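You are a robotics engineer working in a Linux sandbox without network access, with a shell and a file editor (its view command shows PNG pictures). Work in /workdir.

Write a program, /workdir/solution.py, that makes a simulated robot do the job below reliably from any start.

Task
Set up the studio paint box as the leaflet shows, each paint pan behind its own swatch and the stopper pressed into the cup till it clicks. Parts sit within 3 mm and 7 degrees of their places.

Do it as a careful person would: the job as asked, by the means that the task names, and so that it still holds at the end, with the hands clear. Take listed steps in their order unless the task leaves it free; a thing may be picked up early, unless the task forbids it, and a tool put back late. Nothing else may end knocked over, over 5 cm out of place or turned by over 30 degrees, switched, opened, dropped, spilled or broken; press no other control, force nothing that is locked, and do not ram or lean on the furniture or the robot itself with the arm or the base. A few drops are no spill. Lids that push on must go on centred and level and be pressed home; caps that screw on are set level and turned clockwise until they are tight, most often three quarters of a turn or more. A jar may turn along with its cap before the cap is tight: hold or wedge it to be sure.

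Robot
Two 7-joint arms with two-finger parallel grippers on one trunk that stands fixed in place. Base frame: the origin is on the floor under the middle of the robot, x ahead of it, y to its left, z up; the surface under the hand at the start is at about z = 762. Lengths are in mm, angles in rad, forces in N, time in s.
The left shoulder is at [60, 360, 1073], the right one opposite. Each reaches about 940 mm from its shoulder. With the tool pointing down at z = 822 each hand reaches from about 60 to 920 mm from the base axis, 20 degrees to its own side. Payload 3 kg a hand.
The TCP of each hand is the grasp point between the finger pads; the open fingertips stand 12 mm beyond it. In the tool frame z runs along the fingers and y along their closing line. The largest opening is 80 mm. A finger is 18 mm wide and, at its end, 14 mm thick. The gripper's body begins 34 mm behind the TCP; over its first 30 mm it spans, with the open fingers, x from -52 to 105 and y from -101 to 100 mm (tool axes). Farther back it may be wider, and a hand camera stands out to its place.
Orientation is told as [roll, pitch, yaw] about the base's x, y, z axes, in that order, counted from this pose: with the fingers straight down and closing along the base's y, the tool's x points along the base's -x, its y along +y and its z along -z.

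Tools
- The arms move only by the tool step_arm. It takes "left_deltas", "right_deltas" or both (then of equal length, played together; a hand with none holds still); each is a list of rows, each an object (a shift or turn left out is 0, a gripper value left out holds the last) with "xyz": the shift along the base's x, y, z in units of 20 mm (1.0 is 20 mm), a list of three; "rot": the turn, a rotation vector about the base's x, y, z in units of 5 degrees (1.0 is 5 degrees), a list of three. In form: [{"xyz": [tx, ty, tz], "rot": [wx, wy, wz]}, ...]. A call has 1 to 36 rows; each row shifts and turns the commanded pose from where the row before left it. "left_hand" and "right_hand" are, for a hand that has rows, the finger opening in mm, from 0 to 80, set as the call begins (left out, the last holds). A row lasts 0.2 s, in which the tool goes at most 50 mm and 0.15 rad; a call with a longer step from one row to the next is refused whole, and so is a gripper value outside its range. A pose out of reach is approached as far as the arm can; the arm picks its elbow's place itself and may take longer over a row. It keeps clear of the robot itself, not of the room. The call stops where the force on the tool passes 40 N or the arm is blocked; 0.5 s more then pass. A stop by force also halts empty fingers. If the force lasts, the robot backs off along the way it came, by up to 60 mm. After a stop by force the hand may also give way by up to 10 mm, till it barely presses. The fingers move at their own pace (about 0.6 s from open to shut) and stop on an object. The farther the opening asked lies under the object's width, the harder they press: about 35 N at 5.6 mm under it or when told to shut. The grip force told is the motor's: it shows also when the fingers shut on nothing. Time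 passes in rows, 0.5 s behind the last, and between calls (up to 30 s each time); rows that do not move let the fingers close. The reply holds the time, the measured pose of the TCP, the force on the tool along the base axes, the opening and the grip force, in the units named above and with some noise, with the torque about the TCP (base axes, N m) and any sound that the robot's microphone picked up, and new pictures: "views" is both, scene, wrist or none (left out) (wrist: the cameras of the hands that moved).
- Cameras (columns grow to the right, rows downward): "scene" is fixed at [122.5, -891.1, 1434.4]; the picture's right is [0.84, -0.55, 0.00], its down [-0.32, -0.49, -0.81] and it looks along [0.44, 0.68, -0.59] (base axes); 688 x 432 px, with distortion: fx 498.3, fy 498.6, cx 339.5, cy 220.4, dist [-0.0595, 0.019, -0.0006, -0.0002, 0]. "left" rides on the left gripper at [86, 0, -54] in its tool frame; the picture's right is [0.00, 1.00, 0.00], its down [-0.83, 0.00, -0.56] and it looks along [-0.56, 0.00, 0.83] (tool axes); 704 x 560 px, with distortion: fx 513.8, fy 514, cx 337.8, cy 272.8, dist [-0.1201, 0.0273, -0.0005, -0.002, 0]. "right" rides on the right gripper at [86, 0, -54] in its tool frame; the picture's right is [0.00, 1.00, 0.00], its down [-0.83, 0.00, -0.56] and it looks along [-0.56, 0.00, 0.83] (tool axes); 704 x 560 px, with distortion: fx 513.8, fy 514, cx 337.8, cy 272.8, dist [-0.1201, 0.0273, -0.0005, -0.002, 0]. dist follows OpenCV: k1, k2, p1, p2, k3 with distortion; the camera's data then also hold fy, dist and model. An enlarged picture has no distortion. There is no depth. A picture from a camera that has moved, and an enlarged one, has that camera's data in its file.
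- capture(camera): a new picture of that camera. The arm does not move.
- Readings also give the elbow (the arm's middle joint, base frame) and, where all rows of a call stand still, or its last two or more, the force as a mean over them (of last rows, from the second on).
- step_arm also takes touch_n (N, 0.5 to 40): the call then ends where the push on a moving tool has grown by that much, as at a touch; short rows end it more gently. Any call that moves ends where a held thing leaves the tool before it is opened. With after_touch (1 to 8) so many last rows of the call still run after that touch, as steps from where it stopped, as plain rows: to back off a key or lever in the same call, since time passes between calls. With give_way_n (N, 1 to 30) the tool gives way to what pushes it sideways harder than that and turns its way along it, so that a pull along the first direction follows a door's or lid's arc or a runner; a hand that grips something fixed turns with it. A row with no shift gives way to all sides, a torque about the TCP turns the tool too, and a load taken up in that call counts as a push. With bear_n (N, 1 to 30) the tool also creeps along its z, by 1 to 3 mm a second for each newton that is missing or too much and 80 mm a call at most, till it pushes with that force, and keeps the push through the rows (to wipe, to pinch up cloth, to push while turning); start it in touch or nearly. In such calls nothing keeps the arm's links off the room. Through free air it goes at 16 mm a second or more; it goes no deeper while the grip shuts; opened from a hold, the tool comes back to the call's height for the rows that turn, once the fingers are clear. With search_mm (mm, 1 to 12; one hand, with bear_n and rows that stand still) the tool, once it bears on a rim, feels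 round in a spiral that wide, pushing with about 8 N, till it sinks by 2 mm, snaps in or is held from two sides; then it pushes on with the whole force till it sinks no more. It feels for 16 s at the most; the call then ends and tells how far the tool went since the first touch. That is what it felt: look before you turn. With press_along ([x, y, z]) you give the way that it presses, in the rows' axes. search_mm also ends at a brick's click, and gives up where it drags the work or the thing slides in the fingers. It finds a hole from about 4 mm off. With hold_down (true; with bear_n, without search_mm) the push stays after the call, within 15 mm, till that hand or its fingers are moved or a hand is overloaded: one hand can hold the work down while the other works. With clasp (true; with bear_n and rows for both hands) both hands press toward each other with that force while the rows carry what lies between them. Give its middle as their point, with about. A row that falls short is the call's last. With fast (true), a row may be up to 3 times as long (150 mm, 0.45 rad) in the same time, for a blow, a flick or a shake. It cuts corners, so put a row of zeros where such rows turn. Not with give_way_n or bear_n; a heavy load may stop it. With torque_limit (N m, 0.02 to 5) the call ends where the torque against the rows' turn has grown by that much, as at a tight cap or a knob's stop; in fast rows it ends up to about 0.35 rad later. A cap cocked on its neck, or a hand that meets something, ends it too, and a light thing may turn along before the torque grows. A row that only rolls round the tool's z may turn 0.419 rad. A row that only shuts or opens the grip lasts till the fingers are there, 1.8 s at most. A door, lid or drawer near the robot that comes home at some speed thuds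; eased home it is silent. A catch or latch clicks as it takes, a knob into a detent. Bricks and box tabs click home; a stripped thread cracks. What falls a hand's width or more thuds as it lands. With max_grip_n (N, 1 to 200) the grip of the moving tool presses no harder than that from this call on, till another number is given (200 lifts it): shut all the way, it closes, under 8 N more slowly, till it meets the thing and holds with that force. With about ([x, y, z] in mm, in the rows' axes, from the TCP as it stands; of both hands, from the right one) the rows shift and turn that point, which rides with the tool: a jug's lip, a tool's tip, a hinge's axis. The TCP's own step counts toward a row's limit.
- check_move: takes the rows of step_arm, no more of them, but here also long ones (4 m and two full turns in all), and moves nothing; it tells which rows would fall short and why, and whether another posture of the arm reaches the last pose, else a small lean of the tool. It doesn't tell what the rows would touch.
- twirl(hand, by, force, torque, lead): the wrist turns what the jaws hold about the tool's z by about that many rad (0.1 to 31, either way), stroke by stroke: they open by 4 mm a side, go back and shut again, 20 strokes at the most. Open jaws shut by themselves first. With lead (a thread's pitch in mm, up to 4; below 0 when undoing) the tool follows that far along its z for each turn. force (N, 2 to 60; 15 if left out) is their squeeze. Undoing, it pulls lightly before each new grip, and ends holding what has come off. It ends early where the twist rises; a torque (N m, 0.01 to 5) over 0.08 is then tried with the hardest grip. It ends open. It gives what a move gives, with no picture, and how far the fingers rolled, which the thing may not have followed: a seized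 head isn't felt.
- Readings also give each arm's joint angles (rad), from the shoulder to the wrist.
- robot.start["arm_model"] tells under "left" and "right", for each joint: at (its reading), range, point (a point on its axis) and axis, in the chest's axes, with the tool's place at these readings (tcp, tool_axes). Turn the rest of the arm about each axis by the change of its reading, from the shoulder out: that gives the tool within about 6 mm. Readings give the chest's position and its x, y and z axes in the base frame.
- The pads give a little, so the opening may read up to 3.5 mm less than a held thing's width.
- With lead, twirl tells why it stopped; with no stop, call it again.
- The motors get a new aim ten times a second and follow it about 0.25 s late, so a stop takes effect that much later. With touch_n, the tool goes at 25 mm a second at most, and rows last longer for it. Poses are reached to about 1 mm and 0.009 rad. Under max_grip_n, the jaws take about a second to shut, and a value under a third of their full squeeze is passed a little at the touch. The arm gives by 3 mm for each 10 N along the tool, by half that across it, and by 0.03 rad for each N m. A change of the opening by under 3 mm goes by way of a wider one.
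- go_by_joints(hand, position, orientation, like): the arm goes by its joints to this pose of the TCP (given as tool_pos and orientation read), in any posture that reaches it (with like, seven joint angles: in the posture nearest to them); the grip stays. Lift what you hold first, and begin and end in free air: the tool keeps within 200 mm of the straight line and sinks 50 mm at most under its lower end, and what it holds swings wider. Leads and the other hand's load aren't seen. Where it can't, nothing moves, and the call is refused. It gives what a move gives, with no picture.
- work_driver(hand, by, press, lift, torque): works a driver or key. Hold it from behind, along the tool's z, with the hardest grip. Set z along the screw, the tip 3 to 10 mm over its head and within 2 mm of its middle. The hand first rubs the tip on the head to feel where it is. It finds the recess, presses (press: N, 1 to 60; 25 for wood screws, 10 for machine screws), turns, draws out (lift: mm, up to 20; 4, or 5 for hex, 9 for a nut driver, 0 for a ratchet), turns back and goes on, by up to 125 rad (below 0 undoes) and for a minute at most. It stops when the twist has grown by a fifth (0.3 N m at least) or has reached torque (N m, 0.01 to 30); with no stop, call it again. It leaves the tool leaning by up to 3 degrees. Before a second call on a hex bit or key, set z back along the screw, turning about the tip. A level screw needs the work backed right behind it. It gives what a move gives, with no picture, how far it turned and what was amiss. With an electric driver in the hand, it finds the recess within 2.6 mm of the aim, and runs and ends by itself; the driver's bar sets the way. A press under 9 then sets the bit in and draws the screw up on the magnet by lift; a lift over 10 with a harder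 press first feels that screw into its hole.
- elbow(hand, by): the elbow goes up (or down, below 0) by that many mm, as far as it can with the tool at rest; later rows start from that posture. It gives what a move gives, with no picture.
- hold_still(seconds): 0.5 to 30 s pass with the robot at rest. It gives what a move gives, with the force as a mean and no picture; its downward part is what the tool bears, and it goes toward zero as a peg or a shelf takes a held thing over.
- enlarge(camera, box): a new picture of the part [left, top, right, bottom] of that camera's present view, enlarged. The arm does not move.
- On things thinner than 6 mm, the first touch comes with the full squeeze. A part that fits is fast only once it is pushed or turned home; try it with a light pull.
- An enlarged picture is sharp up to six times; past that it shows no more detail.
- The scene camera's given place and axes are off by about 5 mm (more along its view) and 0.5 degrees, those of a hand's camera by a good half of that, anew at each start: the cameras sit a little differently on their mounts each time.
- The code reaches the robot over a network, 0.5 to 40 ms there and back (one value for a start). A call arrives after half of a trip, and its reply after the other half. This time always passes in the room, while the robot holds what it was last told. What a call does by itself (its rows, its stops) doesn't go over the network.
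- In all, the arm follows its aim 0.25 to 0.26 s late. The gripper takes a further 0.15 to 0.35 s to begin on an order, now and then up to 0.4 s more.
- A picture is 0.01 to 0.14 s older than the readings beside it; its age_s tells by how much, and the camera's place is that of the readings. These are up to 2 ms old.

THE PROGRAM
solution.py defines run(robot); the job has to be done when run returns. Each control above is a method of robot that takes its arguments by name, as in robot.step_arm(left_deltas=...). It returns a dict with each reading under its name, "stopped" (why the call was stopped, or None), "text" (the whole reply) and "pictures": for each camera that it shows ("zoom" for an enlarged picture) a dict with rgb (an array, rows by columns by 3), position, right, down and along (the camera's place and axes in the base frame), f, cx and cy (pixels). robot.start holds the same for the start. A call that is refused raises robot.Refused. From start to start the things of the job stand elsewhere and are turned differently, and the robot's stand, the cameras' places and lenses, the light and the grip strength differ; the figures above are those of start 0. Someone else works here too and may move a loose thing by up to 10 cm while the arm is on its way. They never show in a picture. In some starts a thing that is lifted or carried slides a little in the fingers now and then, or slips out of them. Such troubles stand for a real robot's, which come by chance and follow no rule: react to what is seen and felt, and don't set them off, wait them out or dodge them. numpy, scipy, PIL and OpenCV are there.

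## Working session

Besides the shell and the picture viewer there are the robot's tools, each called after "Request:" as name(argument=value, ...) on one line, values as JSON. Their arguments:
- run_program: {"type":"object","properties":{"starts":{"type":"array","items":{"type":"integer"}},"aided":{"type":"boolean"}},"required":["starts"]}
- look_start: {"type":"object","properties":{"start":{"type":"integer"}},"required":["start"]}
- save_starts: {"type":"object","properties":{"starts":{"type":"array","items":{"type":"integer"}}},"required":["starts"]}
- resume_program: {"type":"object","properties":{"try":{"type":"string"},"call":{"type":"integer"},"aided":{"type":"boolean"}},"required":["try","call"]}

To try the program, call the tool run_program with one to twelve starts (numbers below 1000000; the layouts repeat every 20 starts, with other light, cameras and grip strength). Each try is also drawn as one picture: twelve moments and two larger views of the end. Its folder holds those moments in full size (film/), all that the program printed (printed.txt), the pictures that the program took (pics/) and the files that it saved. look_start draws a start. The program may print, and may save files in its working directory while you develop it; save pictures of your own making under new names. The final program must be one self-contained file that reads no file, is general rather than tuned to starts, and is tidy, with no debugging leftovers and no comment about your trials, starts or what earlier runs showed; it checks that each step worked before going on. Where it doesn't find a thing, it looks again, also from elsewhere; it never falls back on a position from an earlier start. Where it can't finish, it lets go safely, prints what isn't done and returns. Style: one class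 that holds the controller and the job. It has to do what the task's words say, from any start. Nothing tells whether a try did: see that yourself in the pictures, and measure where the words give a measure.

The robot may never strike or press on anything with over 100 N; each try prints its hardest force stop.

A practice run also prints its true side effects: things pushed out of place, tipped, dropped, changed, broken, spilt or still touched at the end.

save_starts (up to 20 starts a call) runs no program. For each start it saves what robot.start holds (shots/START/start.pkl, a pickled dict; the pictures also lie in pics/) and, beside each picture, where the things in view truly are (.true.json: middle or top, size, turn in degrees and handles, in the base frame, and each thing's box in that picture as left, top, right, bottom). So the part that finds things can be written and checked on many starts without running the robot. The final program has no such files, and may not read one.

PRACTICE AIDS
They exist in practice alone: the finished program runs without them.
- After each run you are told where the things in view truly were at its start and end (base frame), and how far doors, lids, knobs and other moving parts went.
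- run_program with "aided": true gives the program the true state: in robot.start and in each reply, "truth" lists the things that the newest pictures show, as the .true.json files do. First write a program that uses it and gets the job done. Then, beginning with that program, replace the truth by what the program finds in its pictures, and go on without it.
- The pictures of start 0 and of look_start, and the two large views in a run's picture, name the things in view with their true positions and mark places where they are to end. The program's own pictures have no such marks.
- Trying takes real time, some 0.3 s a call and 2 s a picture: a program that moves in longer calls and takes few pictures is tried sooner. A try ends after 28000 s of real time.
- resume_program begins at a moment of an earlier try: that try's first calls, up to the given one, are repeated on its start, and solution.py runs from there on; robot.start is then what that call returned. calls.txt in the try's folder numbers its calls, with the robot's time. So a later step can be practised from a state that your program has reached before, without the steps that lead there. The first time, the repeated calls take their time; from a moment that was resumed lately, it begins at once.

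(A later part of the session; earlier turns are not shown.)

```bash
cd /workdir; tail -5 /tmp/mon.txt; wc -l src/*.py dev/*.py; ls runs; nproc; free -g
```

```text
Mem:            3987         350        3623          13         241        3636
%CPU   RSS CMD
 0.5 13200 /process_api --firecracker-init --addr 0.0.0.0:2024 --max-ws-buffer-size 32768 --block-local-connections --lo
 0.5     0 [kdamond.0]
   154 src/geo.py
   665 src/job.py
   116 src/shapes.py
   167 src/vis.py
    60 dev/ba.py
    39 dev/base.py
    75 dev/dbg.py
     5 dev/ed.py
   111 dev/geo.py
    31 dev/lib.py
     8 dev/sh.py
    17 dev/t1.py
    53 dev/t10.py
    14 dev/t11.py
    16 dev/t12.py
    19 dev/t13.py
    13 dev/t14.py
     7 dev/t15.py
    16 dev/t16.py
    20 dev/t17.py
     8 dev/t18.py
    12 dev/t19.py
    27 dev/t2.py
    16 dev/t20.py
    44 dev/t3.py
    24 dev/t4.py
    13 dev/t5.py
    51 dev/t6.py
    22 dev/t7.py
    12 dev/t8.py
    41 dev/t9.py
    13 dev/v.py
    97 dev/vis.py
  1986 total
002_start0
003_start0
005_start0
006_start0
007_start0
007_start1
008_start13
008_start14
008_start16
008_start2
008_start3
008_start4
008_start5
008_start7
2
               total        used        free      shared  buff/cache   available
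Mem:               3           0           3           0           0           3
Swap:              0           0           0
```

```bash
cd /workdir; sed -n 1,420p src/job.py
```

```text
# ---------------------------------------------------------------- the job

REACH = 706             # longest stretch from shoulder to wrist that is planned with
LOOK_BACK = 50          # how far the hand stands back from a grip to look at the part
CARRY = 28              # height of a carried part over the box
HOVER = 14              # height of a part over its seat while it is measured in the fingers
LOOKOUTS = [(-270, 45), (300, 45), (0, -130), (-260, -120), (290, -120), (-270, 150), (330, 150),
            (0, 40), (-420, 20), (450, 20)]     # places round the box at which parts are looked for
SPOTS = list(product(range(-200, 201, 50), (-140, -190)))       # places in front of the box to set a part down


class Mishap(Exception):
    """A step did not go as planned."""


class PaintBoxJob:
    def __init__(self, robot):
        self.robot = robot
        self.parts = parts_in_order()
        *self.pans, _, self.cup, self.stopper, _ = self.parts
        self.box = self.leaflet = None
        self.table = 762.0
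        self.load = None        # the part in the fingers
        self.sounds = ""
        self.reply = robot.start
        self.arms = [self.describe_arm("right", -1), self.describe_arm("left", 1)]

    def run(self):
        try:
            self.get_ready()
            for _ in range(3):
                for part in self.parts:
                    self.bring_home(part)
                if self.inspect():
                    break
        except (Mishap, self.robot.Refused) as trouble:
            print("Cannot go on:", trouble)
        self.stand_back()
        undone = [part.name for part in self.parts if not part.home]
        print("Not done: " + ", ".join(undone) if undone else "The paint box is set up.")

    # ------------------------------------------------------------ readings and motion

    def describe_arm(self, name, side):
        start = self.robot.start
        shot = start["pictures"][name]
        shoulder = np.add(start["chest position"], start["arm_model"][name]["point"][1])
        return Record(name=name, side=side, shoulder=shoulder, lens=camera_of(shot), parked=False, white=None,
                      tints={part.name: part.tint for part in self.parts},
                      bias=shot["position"] - (self.reading(name) @ MOUNT)[:3, 3], drift=np.zeros(6), fix=pose())

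    def reading(self, name):
        roll, pitch, yaw = np.degrees(self.reply[name + "_orientation"])
        return pose(self.reply[name + "_tool_pos"], yaw, pitch, roll) @ DOWN

    @property
    def tool(self):
        """The working hand's pose, as its camera's place tells it."""
        return advanced(self.reading(self.arm.name), self.arm.drift)

    @property
    def opening(self):
        return self.reply[self.arm.name + "_gripper_width"]

    def step(self, rows, opening=None, **options):
        """Play rows with the working hand and keep track of its load. Tells whether the call was stopped."""
        options[self.arm.name + "_deltas"] = rows
        if opening is not None:
            options[self.arm.name + "_hand"] = float(opening)
        self.reply = self.robot.step_arm(**options)
        self.sounds += self.reply.get("heard") or ""
        part = self.load
        if part:
            part.pose = self.tool @ part.hold
            if self.opening < part.width - 5:
                self.load = None
                self.lose(part, "slipped out of the fingers")
        return self.reply["stopped"] is not None

    def set_fingers(self, opening):
        self.step([{"xyz": [0, 0, 0]}] * 3, opening)

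    def bearing(self, arm, point):
        return np.degrees(np.arctan2(point[1] - arm.shoulder[1], point[0] - arm.shoulder[0]))

    def coordinates(self, arm, tool):
        """A tool pose as place, lean and yaw, and how far that yaw is from the middle of the wrist's range."""
        upright = tool @ DOWN
        lean = np.cross((0, 0, 1), upright[:3, 2])
        lean *= np.radians(angle((0, 0, 1), upright[:3, 2])) / max(norm(lean), 1e-9)
        middle = self.bearing(arm, tool[:3, 3]) - 45 * arm.side
        twist = (heading(nudge(np.r_[0, 0, 0, -lean]) @ upright) - middle + 180) % 360 - 180
        return np.r_[tool[:3, 3], lean, middle + twist], twist

    def strain(self, arm, tool):
        """How awkward a pose is for an arm; infinite where it is out of reach."""
        coordinates, twist = self.coordinates(arm, tool)
        axis = tool[:3, 2]
        flange = tool[:3, 3] - 207 * axis - arm.shoulder
        outward = flange - (flange @ axis) * axis
        stretch = norm(flange - 88 * outward / norm(outward))
        if not 280 < stretch < REACH or abs(twist) > 140 or tool[0, 3] < 300:
            return np.inf
        return 2 * (stretch / REACH) ** 6 + 2 * (twist / 140) ** 2 + 6 * norm(coordinates[3:6])

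    def path(self, way, stride):
        """Poses from the present one along some waypoints, at most a stride apart."""
        stops = [self.coordinates(self.arm, tool)[0] for tool in [self.tool, *way]]
        poses = []
        for a, b in zip(stops, stops[1:]):
            turn = norm(b[3:6] - a[3:6]) + np.radians(abs(b[6] - a[6]))
            for c in np.linspace(a, b, int(max(norm(b[:3] - a[:3]) / stride, turn / 0.14)) + 2)[1:]:
                poses.append(advanced(pose(c[:3], c[6]) @ DOWN, np.r_[0, 0, 0, c[3:6]]))
        return poses

    def move(self, *way, stride=40, rest=1, opening=None, **options):
        """Go along waypoints. Tells whether something stopped the hand."""
        poses = [self.tool] + self.path(way, stride)
        steps = [gap(a, b) for a, b in zip(poses, poses[1:])] + [np.zeros(6)] * rest
        rows = [{"xyz": (s[:3] / 20).tolist(), "rot": (np.degrees(s[3:]) / 5).tolist()} for s in steps]
        return any(self.step(rows[k:k + 36], opening, **options) for k in range(0, len(rows), 36))

    def feel(self, goal, stride=1.5):
        """Go slowly to a pose, or until something is touched."""
        return self.move(goal, stride=stride, rest=0, touch_n=7)

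    def settle(self, goal, within):
        for _ in range(4):
            error = gap(self.tool, goal)
            if norm(error[:2]) < within and abs(error[2]) < 2 * within and norm(error[3:]) < 0.012:
                return
            self.move(goal, stride=15, rest=0)
        if distance(self.tool, goal) > 3:
            raise Mishap("the hand does not come to its place")

    def hand_solids(self, opening):
        return PALM + fingers(round(opening))

    def surroundings(self, but=None):
        """Solids of the box and of the parts whose places are known."""
        solids = [] if self.box is None else moved(BOX.solids, self.box)
        for part in self.parts:
            if part.pose is not None and part is not but:
                solids += moved(part.shape.solids, part.pose)
        return solids

    def obstacles(self, but, floor):
        """The surroundings, the leaflet with room to spare and all that lies under a floor."""
        solids = self.surroundings(but) + [block((0, 1300), (-1000, 800), (floor - 100, floor))]
        if self.leaflet is not None:
            for shift in ((-3, -3, 0), (3, -3, 0)):
                solids += moved(LEAFLET.solids, self.leaflet @ pose(shift))
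        return solids

    def travel(self, goal, opening=None):
        """Go to a pose in free air: straight if that is clear, else higher up or nearer the robot."""
        if opening is None and norm(gap(self.tool, goal) / (4, 4, 4, 0.03, 0.03, 0.03)) < 1:
            return
        body = self.hand_solids(max(self.opening, opening or 0))
        if self.load:
            body = body + moved(self.load.shape.solids, self.load.hold)
        around = self.obstacles(self.load, self.table + 25)
        ends = (self.tool, goal)
        top = max(end[2, 3] for end in ends)
        ways = [[goal]]
        for back, rise in sorted(product((0, 40, 80, 140), (0, 15, 40, 80, 140)), key=sum):
            a, b = (raised(end, top + rise - end[2, 3]) for end in ends)
            ways.append([a, *[pose((-back, 0, 0)) @ end for end in (a, b) if back], b, goal])
        for way in ways:
            poses = [tool for tool in self.path(way, 12) if min(distance(tool, end) for end in ends) > 6]
            if all(apart(moved(body, tool), around, 2) for tool in poses):
                if self.move(*way, stride=30 if self.load else 45, rest=2, opening=opening):
                    raise Mishap("the hand was stopped on its way")
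                return
        raise Mishap("there is no clear way")

    def park(self):
        self.travel(pose((400, 500 * self.arm.side, 1000)) @ DOWN)
        self.arm.parked = True

    def use(self, arm):
        """Work with one arm, the other standing aside."""
        for self.arm in self.arms:
            if self.arm is not arm and not self.arm.parked:
                self.park()
        self.arm, arm.parked = arm, False

    # ------------------------------------------------------------ looking

    def picture(self, of=None):
        """A view from the working hand, enlarged on some points if they are given."""
        arm = self.arm
        if of is None:
            shot = self.robot.capture(camera=arm.name)["pictures"][arm.name]
        else:
            size = np.array(arm.lens.rgb.shape[1::-1])
            uv = project(arm.lens, of, self.tool @ MOUNT @ arm.fix).clip(0, size)
            half = size * np.clip((np.ptp(uv, axis=0) / size).max() * 0.75, 0.1, 0.5)
            middle = ((uv.min(0) + uv.max(0)) / 2).clip(half, size - half)
            window = np.r_[middle - half, middle + half].astype(int).tolist()
            shot = self.robot.enlarge(camera=arm.name, box=window)["pictures"]["zoom"]
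        view = camera_of(shot)
        view.mounted = pose(-arm.bias) @ view.eye
        view.eye = view.mounted @ arm.fix
        arm.drift = gap(self.reading(arm.name), view.mounted @ inv(MOUNT))
        view.fingers = moved(fingers(round(self.opening)), self.tool)
        return view

    def viewpoint(self, arm, target, depth, turn, lean, roll=0):
        """The tool pose whose camera faces a target, its line of sight leaning from the vertical."""
        yaw = self.bearing(arm, target) - turn * arm.side
        eye = pose(yaw=yaw, pitch=CAMERA_TILT - lean) @ DOWN @ MOUNT @ pose(yaw=roll)
        eye[:3, 3] = target - depth * eye[:3, 2]
        return eye @ inv(MOUNT)

    def can_stand(self, arm, tool, around):
        return self.strain(arm, tool) < np.inf and apart(moved(self.hand_solids(80), tool), around, 15)

    def aim(self, target, depth, turn=0, leans=(15, 25, 35, 45), arms=None):
        """Point a camera at a target. Tells whether one can be."""
        around = self.obstacles(None, self.table + 50)
        arms = arms or sorted(self.arms, key=lambda arm: norm(target - arm.shoulder) - 60 * (arm is self.arm))
        for arm, lean in product(arms, leans):
            tool = self.viewpoint(arm, target, depth, turn, lean)
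            if self.can_stand(arm, tool, around):
                self.use(arm)
                self.travel(tool, None if self.load else 80)
                return True
        return False

    def see_box(self, view):
        """Measure the box by its labels. Tells whether the picture shows it."""
        others = [s for part in self.parts if part.pose is not None and not (part.home and self.box is None)
                  for s in moved(part.shape.solids, part.pose)]
        fits = [] if self.box is None else [refine(BOX, self.box, view, others)]
        if not fits or fits[0].score < 0.7:
            guesses = sightings(BOX, view, self.table + BOX_HEIGHT, 3)
            fits = [fit for fit in (refine(BOX, guess.pose, view, others) for guess in guesses) if fit.share > 0.4]
        fit = max(fits, key=lambda fit: fit.score, default=None)
        if fit is None or fit.score < 0.6:
            return False
        self.put_box(fit.pose)
        return True

    def put_box(self, T):
        if self.box is not None:
            for part in self.parts:
                if part.home:
                    part.pose = T @ inv(self.box) @ part.pose
        self.box = T

    def find_box(self, arms=None):
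        places = [(x, y, self.table) for y in (-200, 50, -450) for x in (630, 450, 800)]
        for target in places if self.box is None else [self.box[:3, 3], *places]:
            if self.aim(np.array(target), 430, leans=(30, 40), arms=arms) and self.see_box(self.picture()):
                return
        raise Mishap("the box is not to be seen")

    def find_leaflet(self):
        places = np.array(list(product(range(-200, 201, 5), range(90, 300, 4), [0.0])))
        for u, depth in ((70, 480), (0, 520), (140, 440), (-70, 520)):
            target = apply(self.box, (u, 150, 40))
            turn = self.bearing(self.arm, target) * self.arm.side
            if self.aim(target, depth, turn, (55, 65), [self.arm]):
                view = self.picture()
                ground = apply(pose((*self.box[:2, 3], self.table), -90), places + (u, 0, 0))
                guess = brightest_outline(LEAFLET, view, ground, range(-102, -77, 2))
                fit = refine(LEAFLET, guess, view, self.surroundings(), (6, 4, 2, 1.5))
                if fit.score > 0.5:
                    self.leaflet = fit.pose
                    return
        raise Mishap("the leaflet is not to be seen")

    def calibration_poses(self):
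        """Some views of the labels from directions that differ as much as the arm allows."""
        around = self.obstacles(None, self.table + 70)
        tools = [self.viewpoint(self.arm, apply(self.box, (u, -45, 0)), *settings) for u in (-85, 0)
                 for settings in product((180, 270), (0, -50, 45, 90), (20, 38, 55), (0, -35, 35))]
        tools = [tool for tool in tools
                 if angle(tool[:3, 2], (0, 0, -1)) < 30 and self.can_stand(self.arm, tool, around)]
        chosen = tools[:1]
        while len(chosen) < min(7, len(tools)):
            chosen.append(max(tools, key=lambda tool: min(
                norm(gap(tool, other) / (350, 350, 350, 1, 1, 1)) for other in chosen)))
        return sorted(chosen, key=lambda tool: -self.arm.side * self.coordinates(self.arm, tool)[1])

    def calibrate(self):
        """Find how the working hand's camera sits on its mount, and what it takes for white."""
        for _ in range(3):
            views, edges = [], []
            for tool in self.calibration_poses():
                self.travel(tool, 80)
                view = self.picture()
                if self.see_box(view):
                    views.append(view)
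                    edges.append(find_edges(BOX, self.box, view, (), 0.7))
            if len(views) >= 4:
                def residual(x):
                    return np.concatenate([misfit(found, self.box @ nudge(x[:6]), view, view.mounted @ nudge(x[6:]))
                                           for found, view in zip(edges, views)])
                weight, x = np.concatenate([found.weight for found in edges]), np.zeros(12)
                for soft in (3, 1, 0.5):
                    x = solve(residual, weight, (10, 10, 10, 0.1, 0.1, 0.1, 3, 3, 3, 0.006, 0.006, 0.006), soft, x)
                if np.percentile(abs(residual(x))[weight > 0.5], 90) < 0.7:
                    self.arm.fix = nudge(x[6:])
                    self.put_box(self.box @ nudge(x[:6]))
                    if self.read_swatches(views):
                        return
            self.find_box([self.arm])
        raise Mishap("the camera cannot be calibrated")

    def read_swatches(self, views):
        """Give each pan the tint of its swatch, taken against the paper on both sides. Tells whether all show."""
        whites = []
        for view in views:
            view.eye = view.mounted @ self.arm.fix
        for pan, (u, v) in zip(self.pans, SWATCHES):
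            swatch = apply(self.box, circle(3, 0.4, (u, v)))
            paper = apply(self.box, [(u + side, v + along, 0.4) for side in (-14.2, 14.2) for along in (-6, -4, -2)])
            colours = [(colour_at(view, swatch), colour_at(view, paper)) for view in views
                       if visible(view, np.vstack([swatch, paper])).all()]
            if not colours:
                return False
            self.arm.tints[pan.name] = np.median([colour / white for colour, white in colours], 0)
            whites += [white for _, white in colours]
        self.arm.white = np.median(whites, 0)
        return True

    def unlikeness(self, part, colours, brightness=0.3):
        return colour_gap(colours, self.arm.white * self.arm.tints[part.name], brightness)

    def name_by_colour(self, shape, T, view, others):
        """The part of some shape whose colour shows at a pose, if any. Paint is taken against the pan's white rim."""
        if shape is PAN or shape is WHITE_PAN:
            paint, rim = apply(T, PAN_PAINT), apply(T, PAN_RIM)
            shown = visible(view, paint, others) & visible(view, rim, others)
            colours = self.arm.white * colours_at(view, paint) / np.maximum(colours_at(view, rim), 1)
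            gaps = [(self.unlikeness(pan, np.median(colours[shown], 0), 0.6), pan) for pan in self.pans if shown.any()]
        else:
            face = apply(T, shape.face)
            shown = visible(view, face, others)
            gaps = [(self.unlikeness(part, colours_at(view, face))[shown].mean(), part)
                    for part in self.parts if part.shape is shape and shown.any()]
        unlike, part = min(gaps, key=lambda pair: pair[0], default=(np.inf, None))
        return part if unlike < 0.5 and part.shape is shape else None

    def recognise(self, shape, guess, others):
        """Look closely for a shape near a pose. Gives the fit, with the part that is there, if any."""
        view = self.picture(apply(guess, corners(shape.solids)))
        upright = refine(shape, guess, view, others, freedom=UPRIGHT)
        free = refine(shape, upright.pose, view, others)
        fit = free if free.score > upright.score + 0.03 else upright
        fit.part = self.name_by_colour(shape, fit.pose, view, others) if fit.score > 0.6 and fit.share > 0.25 else None
        fit.view = view
        return fit

    def measure(self, part, guess):
        """Look closely at where a part should be. Tells whether it is there."""
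        fit = self.recognise(part.shape, guess, self.surroundings(part))
        if fit.part is part:
            part.pose = fit.pose
        return fit.part is part

    def measure_in_fingers(self, part):
        """See how the part sits in the fingers, for it may have slid."""
        view = self.picture(apply(part.pose, corners(part.shape.solids)))
        others = self.surroundings(part)
        fits = [refine(part.shape, part.pose, view, others, (1.5, 1, 0.7, 0.6))]
        for x, z, pitch in product((0, -5, 5), (0, 4), (0, -12, 12)):
            if fits[-1].score > 0.9:
                break
            slid = pose((x, 0, 8 + z), pitch=pitch) @ pose((0, 0, -8))
            fits.append(refine(part.shape, self.tool @ slid @ part.hold, view, others))
        fit = max(fits, key=lambda fit: fit.score)
        if fit.score < 0.45:
            raise Mishap(f"the {part.name} does not sit in the fingers as it should")
        part.hold, part.pose = inv(self.tool) @ fit.pose, fit.pose

    def vacant(self, T):
        return all(part.pose is None or distance(part.pose, T) > 15 for part in self.parts)

    def leads(self, shape, view, level):
        """Poses in a wide view at which a loose part of some shape may lie, by its outline and its colour."""
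        parts, leads = [part for part in self.parts if part.shape is shape and not part.home], []
        for guess in sightings(shape, view, level - corners(shape.solids)[:, 2].min(), 24) if parts else []:
            colours = colours_at(view, np.array([apply(guess.pose @ slide, shape.face) for slide in shape.slides]))
            unlike = np.min([self.unlikeness(part, colours).mean(-1) for part in parts], 0)
            leads.append(Record(shape=shape, pose=guess.pose @ shape.slides[unlike.argmin()],
                                merit=guess.score - unlike.min()))
        return [lead for lead in leads if lead.merit > 0.42]

    def convinces(self, fit):
        """Whether a fit is good enough to take a part as found. Other brushes on the desk have longer handles."""
        if fit.part is None or fit.part.home or fit.score < 0.68 or fit.share < 0.45:
            return False
        butt = apply(fit.pose, [(-84, 0, 0), (-94, 0, 0)])
        return fit.part.shape is not BRUSH or (fit.score > 0.75 and visible(fit.view, butt).all()
                                               and colour_gap(*colours_at(fit.view, butt)) > 0.2)

    def scan(self):
        """Find, in the present view, the loose parts that lie where none is known to."""
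        view = self.picture()
        leads = [lead for shape in SHAPES for lead in self.leads(shape, view, self.table + 12)]
        settled, misses = [], 0
        for lead in sorted(leads, key=lambda lead: -lead.merit):
            if misses < 3 and self.vacant(lead.pose) and any(part.pose is None for part in self.parts):
                fit = self.recognise(lead.shape, lead.pose, self.surroundings())
                if self.convinces(fit) and fit.part.name not in settled:
                    fit.part.pose = fit.pose
                    settled.append(fit.part.name)
                else:
                    misses += 1

    def search(self, parts, near=None):
        """Look from place after place until the given parts are found."""
        for turn in (0, 50):
            targets = [apply(self.box, (u, v, -15)) for u, v in LOOKOUTS]
```

```bash
cd /workdir; sed -n 420,670p src/job.py
```

```text
            targets = [apply(self.box, (u, v, -15)) for u, v in LOOKOUTS]
            if near is not None:
                targets = [np.r_[near[:2], self.table + 10], *sorted(targets, key=lambda target: norm(target - near))]
            for target in targets:
                if all(part.pose is not None for part in parts):
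                    return
                if self.aim(target, 330, turn):
                    self.scan()

    def lose(self, part, how):
        part.last_seen, part.pose, part.home = part.pose[:3, 3], None, False
        raise Mishap(f"the {part.name} {how}")

    # ------------------------------------------------------------ planning

    def holds(self, part, T, floor, slack=0, only=None):
        """For each arm and grip, the easiest clear way to have the fingers round a part that lies at T."""
        around = self.obstacles(part, floor)
        found = []
        for arm, grip in only or product(self.arms, part.shape.grips):
            options = [(self.strain(arm, T @ turn @ grip.pose) + (6 - play) / 2, turn, min(grip.width + 2 * play, 80))
                       for turn in part.shape.turns for play in (6, 4, 2.5)]
            for cost, turn, opening in sorted((o for o in options if o[0] < np.inf), key=lambda o: o[0]):
                tool, body = T @ turn @ grip.pose, self.hand_solids(opening)
                if all(apart(moved(body, raised(tool, slack) @ pose((0, 0, -by))), around, 0.7)
                       for by in (0, 15, 30, LOOK_BACK)):
                    found.append(Record(arm=arm, grip=grip, turn=turn, tool=tool, opening=opening,
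                                        cost=cost + grip.cost))
                    break
        return sorted(found, key=lambda hold: hold.cost)

    def carries(self, part, holds, T, floor, slack=0):
        """The ways to have the part at T with the same arm and grip as one of some holds, easiest first."""
        ends = self.holds(part, T, floor, slack, [(hold.arm, hold.grip) for hold in holds]) if holds else []
        found = [Record(pick=hold, put=end, cost=hold.cost + end.cost, spot=None)
                 for hold in holds for end in ends if end.arm is hold.arm and end.grip is hold.grip]
        return sorted(found, key=lambda carry: carry.cost)

    def free_spots(self, part):
        around = self.surroundings(part)
        height = self.table - corners(part.shape.solids)[:, 2].min()
        for (u, v), yaw in product(SPOTS, (0, 60, -60)):
            spot = pose((*apply(self.box, (u, v, 0))[:2], height), heading(self.box @ part.seat) + yaw)
            if apart(moved(part.shape.solids, spot), around, 20):
                yield spot

    def plan(self, part, aside=False):
        """How to move a part: to its seat if one grip does it, else to a spot where it is gripped anew."""
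        level = pose(part.pose[:3, 3], heading(part.pose))
        lying = level if angle(part.pose[:3, 2], (0, 0, 1)) < 3 else part.pose
        lowest = apply(lying, corners(part.shape.solids))[:, 2].min()
        picks = self.holds(part, lying, min(lowest, self.table + 10) - 1)
        seat, slack = self.box @ part.seat, 3 if part.shape is BRUSH else 0.5
        plans = [] if aside else self.carries(part, picks, seat, self.table, slack)
        if picks and (not plans or plans[0].cost > 12):
            puts = self.holds(part, seat, self.table, slack)[:4]
            for spot in self.free_spots(part):
                first = self.carries(part, picks[:4], spot, self.table - 1)
                second = first and self.carries(part, puts, spot, self.table - 1)
                if second:
                    first[0].spot = spot
                    first[0].cost += second[0].cost + distance(spot, lying) / 200 + distance(spot, seat) / 200
                    plans.append(first[0])
        return min(plans, key=lambda plan: plan.cost, default=None)

    # ------------------------------------------------------------ handling

    def grasp(self, part, aside):
        """Plan a part's move, look at it closely and take it. Gives the plan."""
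        plan = self.plan(part, aside)
        for _ in range(3):
            if plan is None:
                return None
            self.use(plan.pick.arm)
            self.travel(backed(plan.pick.tool, LOOK_BACK), 80)
            if not self.measure(part, part.pose):
                self.lose(part, "is not where it was")
            plan = self.plan(part, aside)
            if plan and plan.pick.arm is self.arm and norm(gap(self.tool, plan.pick.tool)[3:]) < 0.3:
                break
        else:
            raise Mishap(f"no grip on the {part.name} can be settled on")
        pick = plan.pick
        top = apply(inv(pick.tool) @ part.pose, corners(part.shape.solids))[:, 2].min()
        over = backed(pick.tool, FINGERTIP - top + 6)
        self.move(backed(pick.tool, LOOK_BACK - 10), over, stride=20, opening=pick.opening)
        self.settle(over, 0.8)
        self.feel(pick.tool, 2)
        if distance(self.tool, pick.tool) > 3.5:
            self.lose(part, "cannot be reached round")
        self.set_fingers(0)
        if not -4 < self.opening - pick.grip.width < 2:
            self.set_fingers(pick.opening)
            self.lose(part, "is not between the fingers")
        part.hold, part.width, part.home, self.load = inv(pick.grip.pose), self.opening, False, part
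        part.pose = self.tool @ part.hold
        return plan

    def aloft(self, part, T, least=0):
        """The tool pose that holds the part at carrying height over T."""
        lowest = apply(T, corners(part.shape.solids))[:, 2].min()
        return raised(T, max(self.box[2, 3] + CARRY - lowest, least)) @ inv(part.hold)

    def lift(self, part):
        if self.move(raised(self.tool, 10), self.aloft(part, part.pose, 20), stride=10, rest=0):
            raise Mishap(f"the {part.name} does not come up")

    def check_box(self, part, turn):
        """With the part on its way, measure the box from over the labels nearest its seat."""
        tool = self.aloft(part, self.box @ part.seat @ turn, 20)
        u, v, _ = apply(inv(self.box), tool[:3, 3])
        shift = self.box[:3, :3] @ (np.clip(u, -116, 25) - u, np.clip(v, -46, 0) - v, 0)
        self.travel(pose(shift) @ tool)
        if not self.see_box(self.picture()):
            self.find_box([self.arm])

    def lower(self, part, T):
        """Bring the part over T and down by touch. Gives how far over T it has stopped."""
        def tool(height):
            return raised(T @ inv(part.hold), height)

        self.travel(self.aloft(part, T, HOVER + 6))
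        self.feel(tool(HOVER), 5)
        self.measure_in_fingers(part)
        self.move(tool(POCKET_DEPTH + 3), stride=10, rest=0)
        self.settle(tool(POCKET_DEPTH + 3), 0.5)
        self.feel(tool(-3))
        return part.pose[2, 3] - T[2, 3]

    def press(self):
        """Push the stopper home. Tells whether it has clicked."""
        for force in (15, 30):
            self.step([{"xyz": [0, 0, 0]}] * (force // 2), bear_n=force)
            if "snap" in self.sounds or "click" in self.sounds:
                return True
        return False

    def let_go(self, opening):
        self.load = None
        self.set_fingers(opening)
        self.move(backed(self.tool, 20), backed(self.tool, LOOK_BACK), stride=10, rest=2)

    def sits_right(self, part):
        """Whether a part, as last measured, is in its seat."""
        seat = self.box @ part.seat
        askew = min(max(angle((seat @ turn)[:3, k], part.pose[:3, k]) for k in part.shape.axes)
                    for turn in part.shape.turns)
        off = gap(seat, part.pose)
        return norm(off[:2]) < 2.2 and abs(off[2]) < 3 and askew < 5

    def transfer(self, part, aside=False):
        """Move a part once. Tells whether there was a way to."""
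        plan = self.grasp(part, aside)
        if plan is None:
            return False
        self.lift(part)
        self.sounds, fast = "", True
        if plan.spot is not None:
            self.lower(part, plan.spot @ plan.put.turn)
        else:
            for _ in range(3):
                self.check_box(part, plan.put.turn)
                if self.lower(part, self.box @ part.seat @ plan.put.turn) < (7 if part.shape is STOPPER else 4):
                    break
                self.lift(part)
            else:
                raise Mishap(f"the {part.name} does not go into its seat")
            if part.shape is STOPPER:
                fast = self.press()
        self.let_go(min(plan.put.opening, part.width + 9))
        if not self.measure(part, part.pose):
            self.lose(part, "is not where it was let go")
        part.home = fast and self.sits_right(part)
        return True

    def make_safe(self):
        """Set down what the hand holds and draw the hand back."""
        part = self.load
        if part:
            self.lift(part)
            holds = [hold for spot in self.free_spots(part) for hold in self.holds(
                part, spot, self.table - 5, only=[(self.arm, Record(pose=inv(part.hold), width=part.width, cost=0))])]
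            if holds:
                hold = min(holds, key=lambda hold: hold.cost + distance(hold.tool, self.tool) / 100)
                self.travel(self.aloft(part, hold.tool @ part.hold))
            self.feel(raised(self.tool, self.table - 3 - apply(part.pose, corners(part.shape.solids))[:, 2].min()), 2)
            self.let_go(min(part.width + 9, 80))
        lowest = apply(self.tool, corners(self.hand_solids(self.opening)))[:, 2].min()
        if lowest < self.table + 75:
            self.move(raised(self.tool, self.table + 75 - lowest), stride=15)

    def bring_home(self, part):
        for _ in range(8):
            if part.home:
                return
            try:
                self.make_safe()
                if part.pose is None:
                    self.search([part], part.last_seen)
                if part.pose is None:
                    break
                if not self.transfer(part):
                    others = [other for other in self.parts
                              if other is not part and other.pose is not None and not other.home]
                    others.sort(key=lambda other: distance(other.pose, part.pose))
                    if not any(self.transfer(other, aside=True) for other in others[:2]):
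                        self.lose(part, "cannot be gripped where it lies")
            except Mishap as trouble:
                print("Trying again:", trouble)
        if not part.home:
            raise Mishap(f"the {part.name} cannot be put in its place")

    # ------------------------------------------------------------ before and after

    def get_ready(self):
        self.find_box([self.arms[0]])
        self.table = self.box[2, 3] - BOX_HEIGHT
        self.find_leaflet()
        for arm in self.arms:
            self.use(arm)
            self.calibrate()
            self.table = self.box[2, 3] - BOX_HEIGHT
        self.search(self.parts)

    def inspect(self):
        """Look at every part once more; the cup is told by the stopper in it. Tells whether all are in their seats."""
        if not (self.aim(apply(self.box, (0, 20, 0)), 320) and self.see_box(self.picture())):
            self.find_box()
        for part in self.parts[::-1]:
            if part is self.cup and self.stopper.home:
                continue
            if not self.measure(part, self.box @ part.seat):
                part.last_seen, part.pose = part.pose[:3, 3], None
            part.home = part.pose is not None and self.sits_right(part)
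        return all(part.home for part in self.parts)

    def stand_back(self):
        for action in (self.make_safe, self.park):
            try:
                action()
            except (Mishap, self.robot.Refused) as trouble:
                print("While standing back:", trouble)


def run(robot):
    PaintBoxJob(robot).run()
```

```bash
cd /workdir; cat src/geo.py src/shapes.py
```

```text
"""Sets up the studio paint box: twelve pans, the dish, the cup, its stopper and the brush.

Things are found by fitting their edges to the hand cameras' pictures. Each part is measured before
it is picked and again in the fingers, lowered by touch, and looked at once more after it is let go.
"""
from functools import lru_cache
from itertools import product
from types import SimpleNamespace as Record

import cv2
import numpy as np
from numpy.linalg import inv, norm
from scipy.spatial import ConvexHull
from scipy.spatial.transform import Rotation


# ---------------------------------------------------------------- geometry
# Poses are 4 x 4 matrices. Lengths are in mm; yaw, pitch and roll are in degrees.

def pose(xyz=(0, 0, 0), yaw=0.0, pitch=0.0, roll=0.0):
    T = np.eye(4)
    T[:3, :3] = Rotation.from_euler("ZYX", [yaw, pitch, roll], degrees=True).as_matrix()
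    T[:3, 3] = xyz
    return T


def nudge(x):
    """The pose of a shift x[:3] with a rotation vector x[3:6]."""
    T = pose(x[:3])
    T[:3, :3] = cv2.Rodrigues(np.asarray(x[3:6], float))[0]
    return T


def gap(A, B):
    """Shift and rotation vector, along the base's axes, that lead from pose A to pose B."""
    return np.r_[B[:3, 3] - A[:3, 3], Rotation.from_matrix(B[:3, :3] @ A[:3, :3].T).as_rotvec()]


def advanced(T, x):
    """T after a shift and a turn about its own origin, both along the base's axes."""
    T = T.copy()
    T[:3, :3] = nudge(x)[:3, :3] @ T[:3, :3]
    T[:3, 3] += x[:3]
    return T


def raised(T, by):
    return pose((0, 0, by)) @ T


def backed(tool, by):
    return tool @ pose((0, 0, -by))


def apply(T, points):
    return np.asarray(points, float) @ T[:3, :3].T + T[:3, 3]


def heading(T):
    return np.degrees(np.arctan2(T[1, 0], T[0, 0]))


def angle(a, b):
    return np.degrees(np.arccos(np.clip(np.dot(a, b) / norm(a) / norm(b), -1, 1)))


def distance(A, B):
    return norm(A[:3, 3] - B[:3, 3])


def ring(a, b, r, z, at=(0, 0)):
    """Rectangle with half sides a and b and corner radius r at height z, anticlockwise."""
    steps = 1 if r == 0 else 3 if r < 6 else 10
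    loop = []
    for k, (sx, sy) in enumerate(((1, 1), (-1, 1), (-1, -1), (1, -1))):
        t = (k + np.linspace(0, 1, steps + 1)) * np.pi / 2
        loop.append(np.c_[sx * (a - r) + r * np.cos(t) + at[0],
                          sy * (b - r) + r * np.sin(t) + at[1], np.full(len(t), z)])
    return np.vstack(loop)


def circle(r, z, at=(0, 0)):
    t = np.linspace(0, 2 * np.pi, 40 if r > 6 else 20, endpoint=False)
    return np.c_[r * np.cos(t) + at[0], r * np.sin(t) + at[1], np.full(len(t), z)]


def trace(loop, step=1.2):
    """Evenly spaced points along a closed loop, and the loop's direction at each."""
    sides = np.roll(loop, -1, 0) - loop
    lengths = norm(sides, axis=1)
    ends = np.cumsum(lengths)
    s = np.arange(step / 2, ends[-1], step)
    k = np.searchsorted(ends, s)
    along = sides[k] / lengths[k, None]
    return loop[k] + along * (s - ends[k] + lengths[k])[:, None], along


def marks(*loops):
    """Edge points, directions and contrasts of loops given as (loop, contrast)."""
    traced = [(*trace(loop), contrast) for loop, contrast in loops]
    return (np.vstack([points for points, _, _ in traced]), np.vstack([along for _, along, _ in traced]),
            np.concatenate([np.full(len(points), contrast) for points, _, contrast in traced]))


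def solid(*loops):
    """The convex body round some loops: its corners, points along its edges and its bounding planes."""
    points = np.vstack(loops)
    hull = ConvexHull(points)
    edges = {tuple(sorted(pair)) for face in hull.simplices for pair in zip(face, np.roll(face, 1))}
    skin = np.vstack([np.linspace(points[i], points[j], min(int(norm(points[i] - points[j]) / 5) + 2, 60))
                      for i, j in edges])
    return Record(points=points[hull.vertices], skin=np.unique(skin.round(1), axis=0),
                  planes=np.unique(hull.equations.round(4), axis=0))


def block(x, y, z):
    return solid([(a, b, c) for a in x for b in y for c in z])


def moved(solids, T):
    return [Record(points=apply(T, s.points), skin=apply(T, s.skin), planes=s.planes @ inv(T)) for s in solids]


def corners(solids):
    return np.vstack([s.points for s in solids])


def heights(points, s):
    """How far each point lies above each bounding plane of a solid."""
    return points @ s.planes[:, :3].T + s.planes[:, 3]


def apart(some, others, margin):
    """Whether two sets of solids keep the margin between them."""
    bounds = np.array([(s.points.min(0), s.points.max(0)) for s in others]).reshape(-1, 2, 3)
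    for a in some:
        near = ((bounds[:, 0] - margin < a.points.max(0)) & (bounds[:, 1] + margin > a.points.min(0))).all(1)
        for b in (others[k] for k in np.flatnonzero(near)):
            if heights(a.points, b).min(0).max() > margin:
                continue
            if min(heights(a.skin, b).max(1).min(), heights(b.skin, a).max(1).min()) < margin:
                return False
    return True


def hidden(points, eye, solids, margin):
    """Which points a solid, grown by the margin, hides from the eye."""
    hid = np.zeros(len(points), bool)
    for s in solids:
        height = heights(points, s) - margin
        rate = (eye - points) @ s.planes[:, :3].T + 1e-9
        t = -height / rate
        hid |= np.where(rate < 0, t, 0).max(1).clip(0) < np.where(rate > 0, t, 1).min(1)
    return hid


# ---------------------------------------------------------------- the hand

DOWN = np.diag([-1.0, 1.0, -1.0, 1.0])          # the tool's axes with the fingers straight down
CAMERA_TILT = 34.18
MOUNT = pose((86, 0, -54), pitch=-CAMERA_TILT) @ pose(yaw=90)
FINGERTIP = 11.7                                # beyond the TCP
PALM = [solid(ring(20, 90, 0, -34), ring(22, 101, 0, -46), ring(28, 101, 0, -150)),
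        block((20, 107), (-17, 17), (-105, -47)),
        block((-52, 0), (-18, 18), (-80, -44)),
        solid(ring(55, 55, 5, -105), ring(55, 55, 5, -260))]


@lru_cache(maxsize=None)
def fingers(opening):
    pad = ((0, FINGERTIP), (15, FINGERTIP), (17, -6), (0, -7))
    shank = ((5, -7), (17, -6), (26, -21), (26, -34), (8, -34))
    return [solid([(x, side * (opening / 2 + y), z) for x in (-9.3, 9.3) for y, z in profile])
            for side in (-1, 1) for profile in (pad, shank)]


def grips(tips, widths, shifts=(0,)):
    """Ways to hold an upright part, with the fingertips at a given height; widths are by the hand's yaw."""
    found = []
    for (yaw, width), pitch, shift in product(widths.items(), (0, -15, 15), shifts):
        height = tips + 9 * abs(np.sin(np.radians(pitch)))
        tool = pose((0, 0, height), yaw) @ pose((shift, 0, 0), pitch=pitch) @ DOWN
        found.append(Record(pose=backed(tool, FINGERTIP), width=width, cost=abs(pitch) / 4 + abs(shift) / 4))
    return found


# ---------------------------------------------------------------- the things
# A shape has solids, and for the pictures: marks (edges on its surface), the contrast of its silhouette,
# the outline of its top with the grain and yaws at which that is searched for, and the spread of its pose
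# about a guess. A part also has a face that shows its colours, slides that its outline leaves in doubt,
# turns that leave it the same, axes that have to lie as in its seat, and grips.

POCKET_DEPTH = 8
POCKETS = [(-116 + 31 * i, v) for v in (18, -46) for i in range(6)]
SWATCHES = [(u, v - 28.65) for u, v in POCKETS]
LABELS = marks(*[(ring(93, 9.5, 0, 0.4, (-38.5, v - 31.45)), -1) for v in (18, -46)],
               *[(ring(12.5, 5.6, 1, 0.4, at), 1) for at in SWATCHES[:-1]])
BOX_HEIGHT = 25.5
BOX = Record(solids=[block((-140, 140), (-88, 88), (-25, 0)),
                     *[block((u - 4.5, u + 4.5), (61, 79), (0, 15)) for u in (-85, 5)]],
             marks=LABELS, silhouette=None, outline=LABELS, grain=2.0, yaws=np.arange(-150, -30, 2.0),
             spread=(8, 8, 8, 0.02, 0.02, 0.1))

BOARD = apply(pose((0, 0, 8), roll=60), ring(210, 148.5, 0, 0, (0, 148.5)))
LEAFLET = Record(solids=[solid(BOARD, BOARD * (1, 1, 0))], marks=marks((BOARD, -1)), silhouette=None,
                 spread=(8, 8, 0.3, 0.001, 0.001, 0.03))

STAY = [pose()]
HALF_TURNS = [pose(), pose(yaw=180)]
ALL_TURNS = [pose(yaw=yaw) for yaw in range(0, 360, 15)]

PAN = Record(solids=[solid(ring(18, 12, 1, 0), ring(19, 13, 2, 1), ring(19, 13, 2, 16.2), ring(18, 12, 1.5, 17))],
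             marks=marks((ring(17.8, 11.8, 1.5, 17), 1)), silhouette=-1,
             outline=marks((ring(18.3, 12.3, 2, 17), 0)), grain=1.2, yaws=np.arange(0, 180, 6.0),
             face=circle(8, 17), slides=STAY, spread=(8, 8, 8, 0.04, 0.04, 0.15),
             turns=HALF_TURNS, axes=(0, 2), grips=grips(10, {90: 38, 0: 26}, (0, -5, 5)))
PAN_RIM = trace(ring(18.4, 12.4, 2, 16.6), 3)[0]
PAN_PAINT = PAN_RIM * (0.83, 0.75, 1)
WHITE_PAN = Record(**{**vars(PAN), "marks": marks((ring(18.9, 12.9, 2, 16.3), -1))})

DISH_TOP = marks((ring(32, 21, 4, 18), -1), *[(ring(12.4, 16.4, 5.5, 17.8, (x, 0)), 1) for x in (-14.75, 14.75)])
DISH = Record(solids=[solid(ring(30.5, 19.5, 2.5, 0), ring(32, 21, 4, 1.5), ring(32, 21, 4, 18))],
              marks=DISH_TOP, silhouette=-1, outline=DISH_TOP, grain=1.8, yaws=np.arange(0, 180, 5.0),
              face=ring(29.5, 19, 4, 18), slides=STAY, spread=(8, 8, 8, 0.04, 0.04, 0.15),
              turns=HALF_TURNS, axes=(0, 2), grips=grips(10, {0: 42, 90: 64}, (0, -7, 7)))

CUP_RIM = marks((circle(21, 38), -1), (circle(18.8, 38), 1))
CUP = Record(solids=[solid(circle(19.8, 0), circle(21, 1.2), circle(21, 38))],
             marks=CUP_RIM, silhouette=-1, outline=CUP_RIM, grain=1.0, yaws=[0],
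             face=circle(20, 38), slides=STAY, spread=(8, 8, 8, 0.04, 0.04, 1e-5),
             turns=ALL_TURNS, axes=(2,), grips=grips(24, {0: 42}))

STOPPER = Record(solids=[solid(circle(16, 0), circle(17.6, 2), circle(17.6, 7)),
                         solid(circle(21.5, 7.4), circle(21.5, 11), circle(20.5, 12)),
                         solid(circle(8, 12), circle(8, 23.8), circle(7, 24.8))],
                 marks=None, silhouette=0, outline=marks((circle(21.5, 9.5), 0)), grain=1.5, yaws=[0],
                 face=circle(15, 12), slides=STAY, spread=(8, 8, 8, 0.04, 0.04, 1e-5),
                 turns=ALL_TURNS, axes=(2,), grips=grips(13.5, {0: 16}))

BRUSH_PROFILE = [(-88, 2.8), (-80, 4.5), (42.3, 4.5), (64.3, 3.5), (70.5, 3.7), (88, 0.3)]
BRUSH_BANDS = [(x, tint) for xs, tint in (((-85, -60, -30, 0, 20, 39), (0.2, 0.28, 0.45)),
                                          ((46, 53, 61), (0.6, 0.6, 0.6)),
                                          ((68, 73, 78), (0.33, 0.21, 0.11))) for x in xs]
BRUSH = Record(solids=[solid(*[circle(r, x)[:, [2, 0, 1]] for x, r in BRUSH_PROFILE[a:b]])
                       for a, b in ((0, 3), (2, 4), (3, 6))],
               marks=None, silhouette=0,
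               outline=marks((ring(64, 4.5, 0, 0), 0)), grain=1.8, yaws=np.arange(0, 180, 2.5),
               face=[(x, 0, 0) for x, _ in BRUSH_BANDS],
               slides=[turn @ pose((x, 0, 0)) for turn in HALF_TURNS for x in range(-20, 70, 2)],
               spread=(8, 4, 4, 1e-5, 0.03, 0.1),
               turns=[pose(roll=roll) for roll in range(-24, 25, 4)], axes=(0,),
               grips=[Record(pose=backed(pose((-14, 0, 0), yaw) @ DOWN, depth), width=9, cost=cost)
                      for yaw in (0, 180) for depth, cost in ((3, 0), (8, 2))])

SHAPES = (PAN, WHITE_PAN, DISH, CUP, STOPPER, BRUSH)
UPRIGHT = (1, 1, 1, 0.05, 0.05, 1)      # shares of the spread for a part that is taken to stand level

PAINTS = ("yellow", "orange", "red", "pink", "purple", "blue", "teal", "green", "beige", "brown", "black", "white")


def parts_in_order():
    """The parts in the leaflet's order. A seat is a pose in the box's frame; a tint is a colour against white."""
    rows = [(paint + " pan", WHITE_PAN if paint == "white" else PAN, pose((u, v, -POCKET_DEPTH), 90), None)
            for paint, (u, v) in zip(PAINTS, POCKETS)]
    rows += [("dish", DISH, pose((98, -50, -POCKET_DEPTH)), (0.9, 0.9, 0.9)),
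             ("cup", CUP, pose((98, 18, -POCKET_DEPTH)), (0.7, 0.7, 0.7)),
             ("stopper", STOPPER, pose((98, 18, 30.6 - POCKET_DEPTH)), (0.17, 0.38, 0.37)),
             ("brush", BRUSH, pose((-40, 70, 12.5)), [tint for _, tint in BRUSH_BANDS])]
    return [Record(name=name, shape=shape, seat=seat, tint=tint, pose=None, last_seen=None, home=False)
            for name, shape, seat, tint in rows]
```

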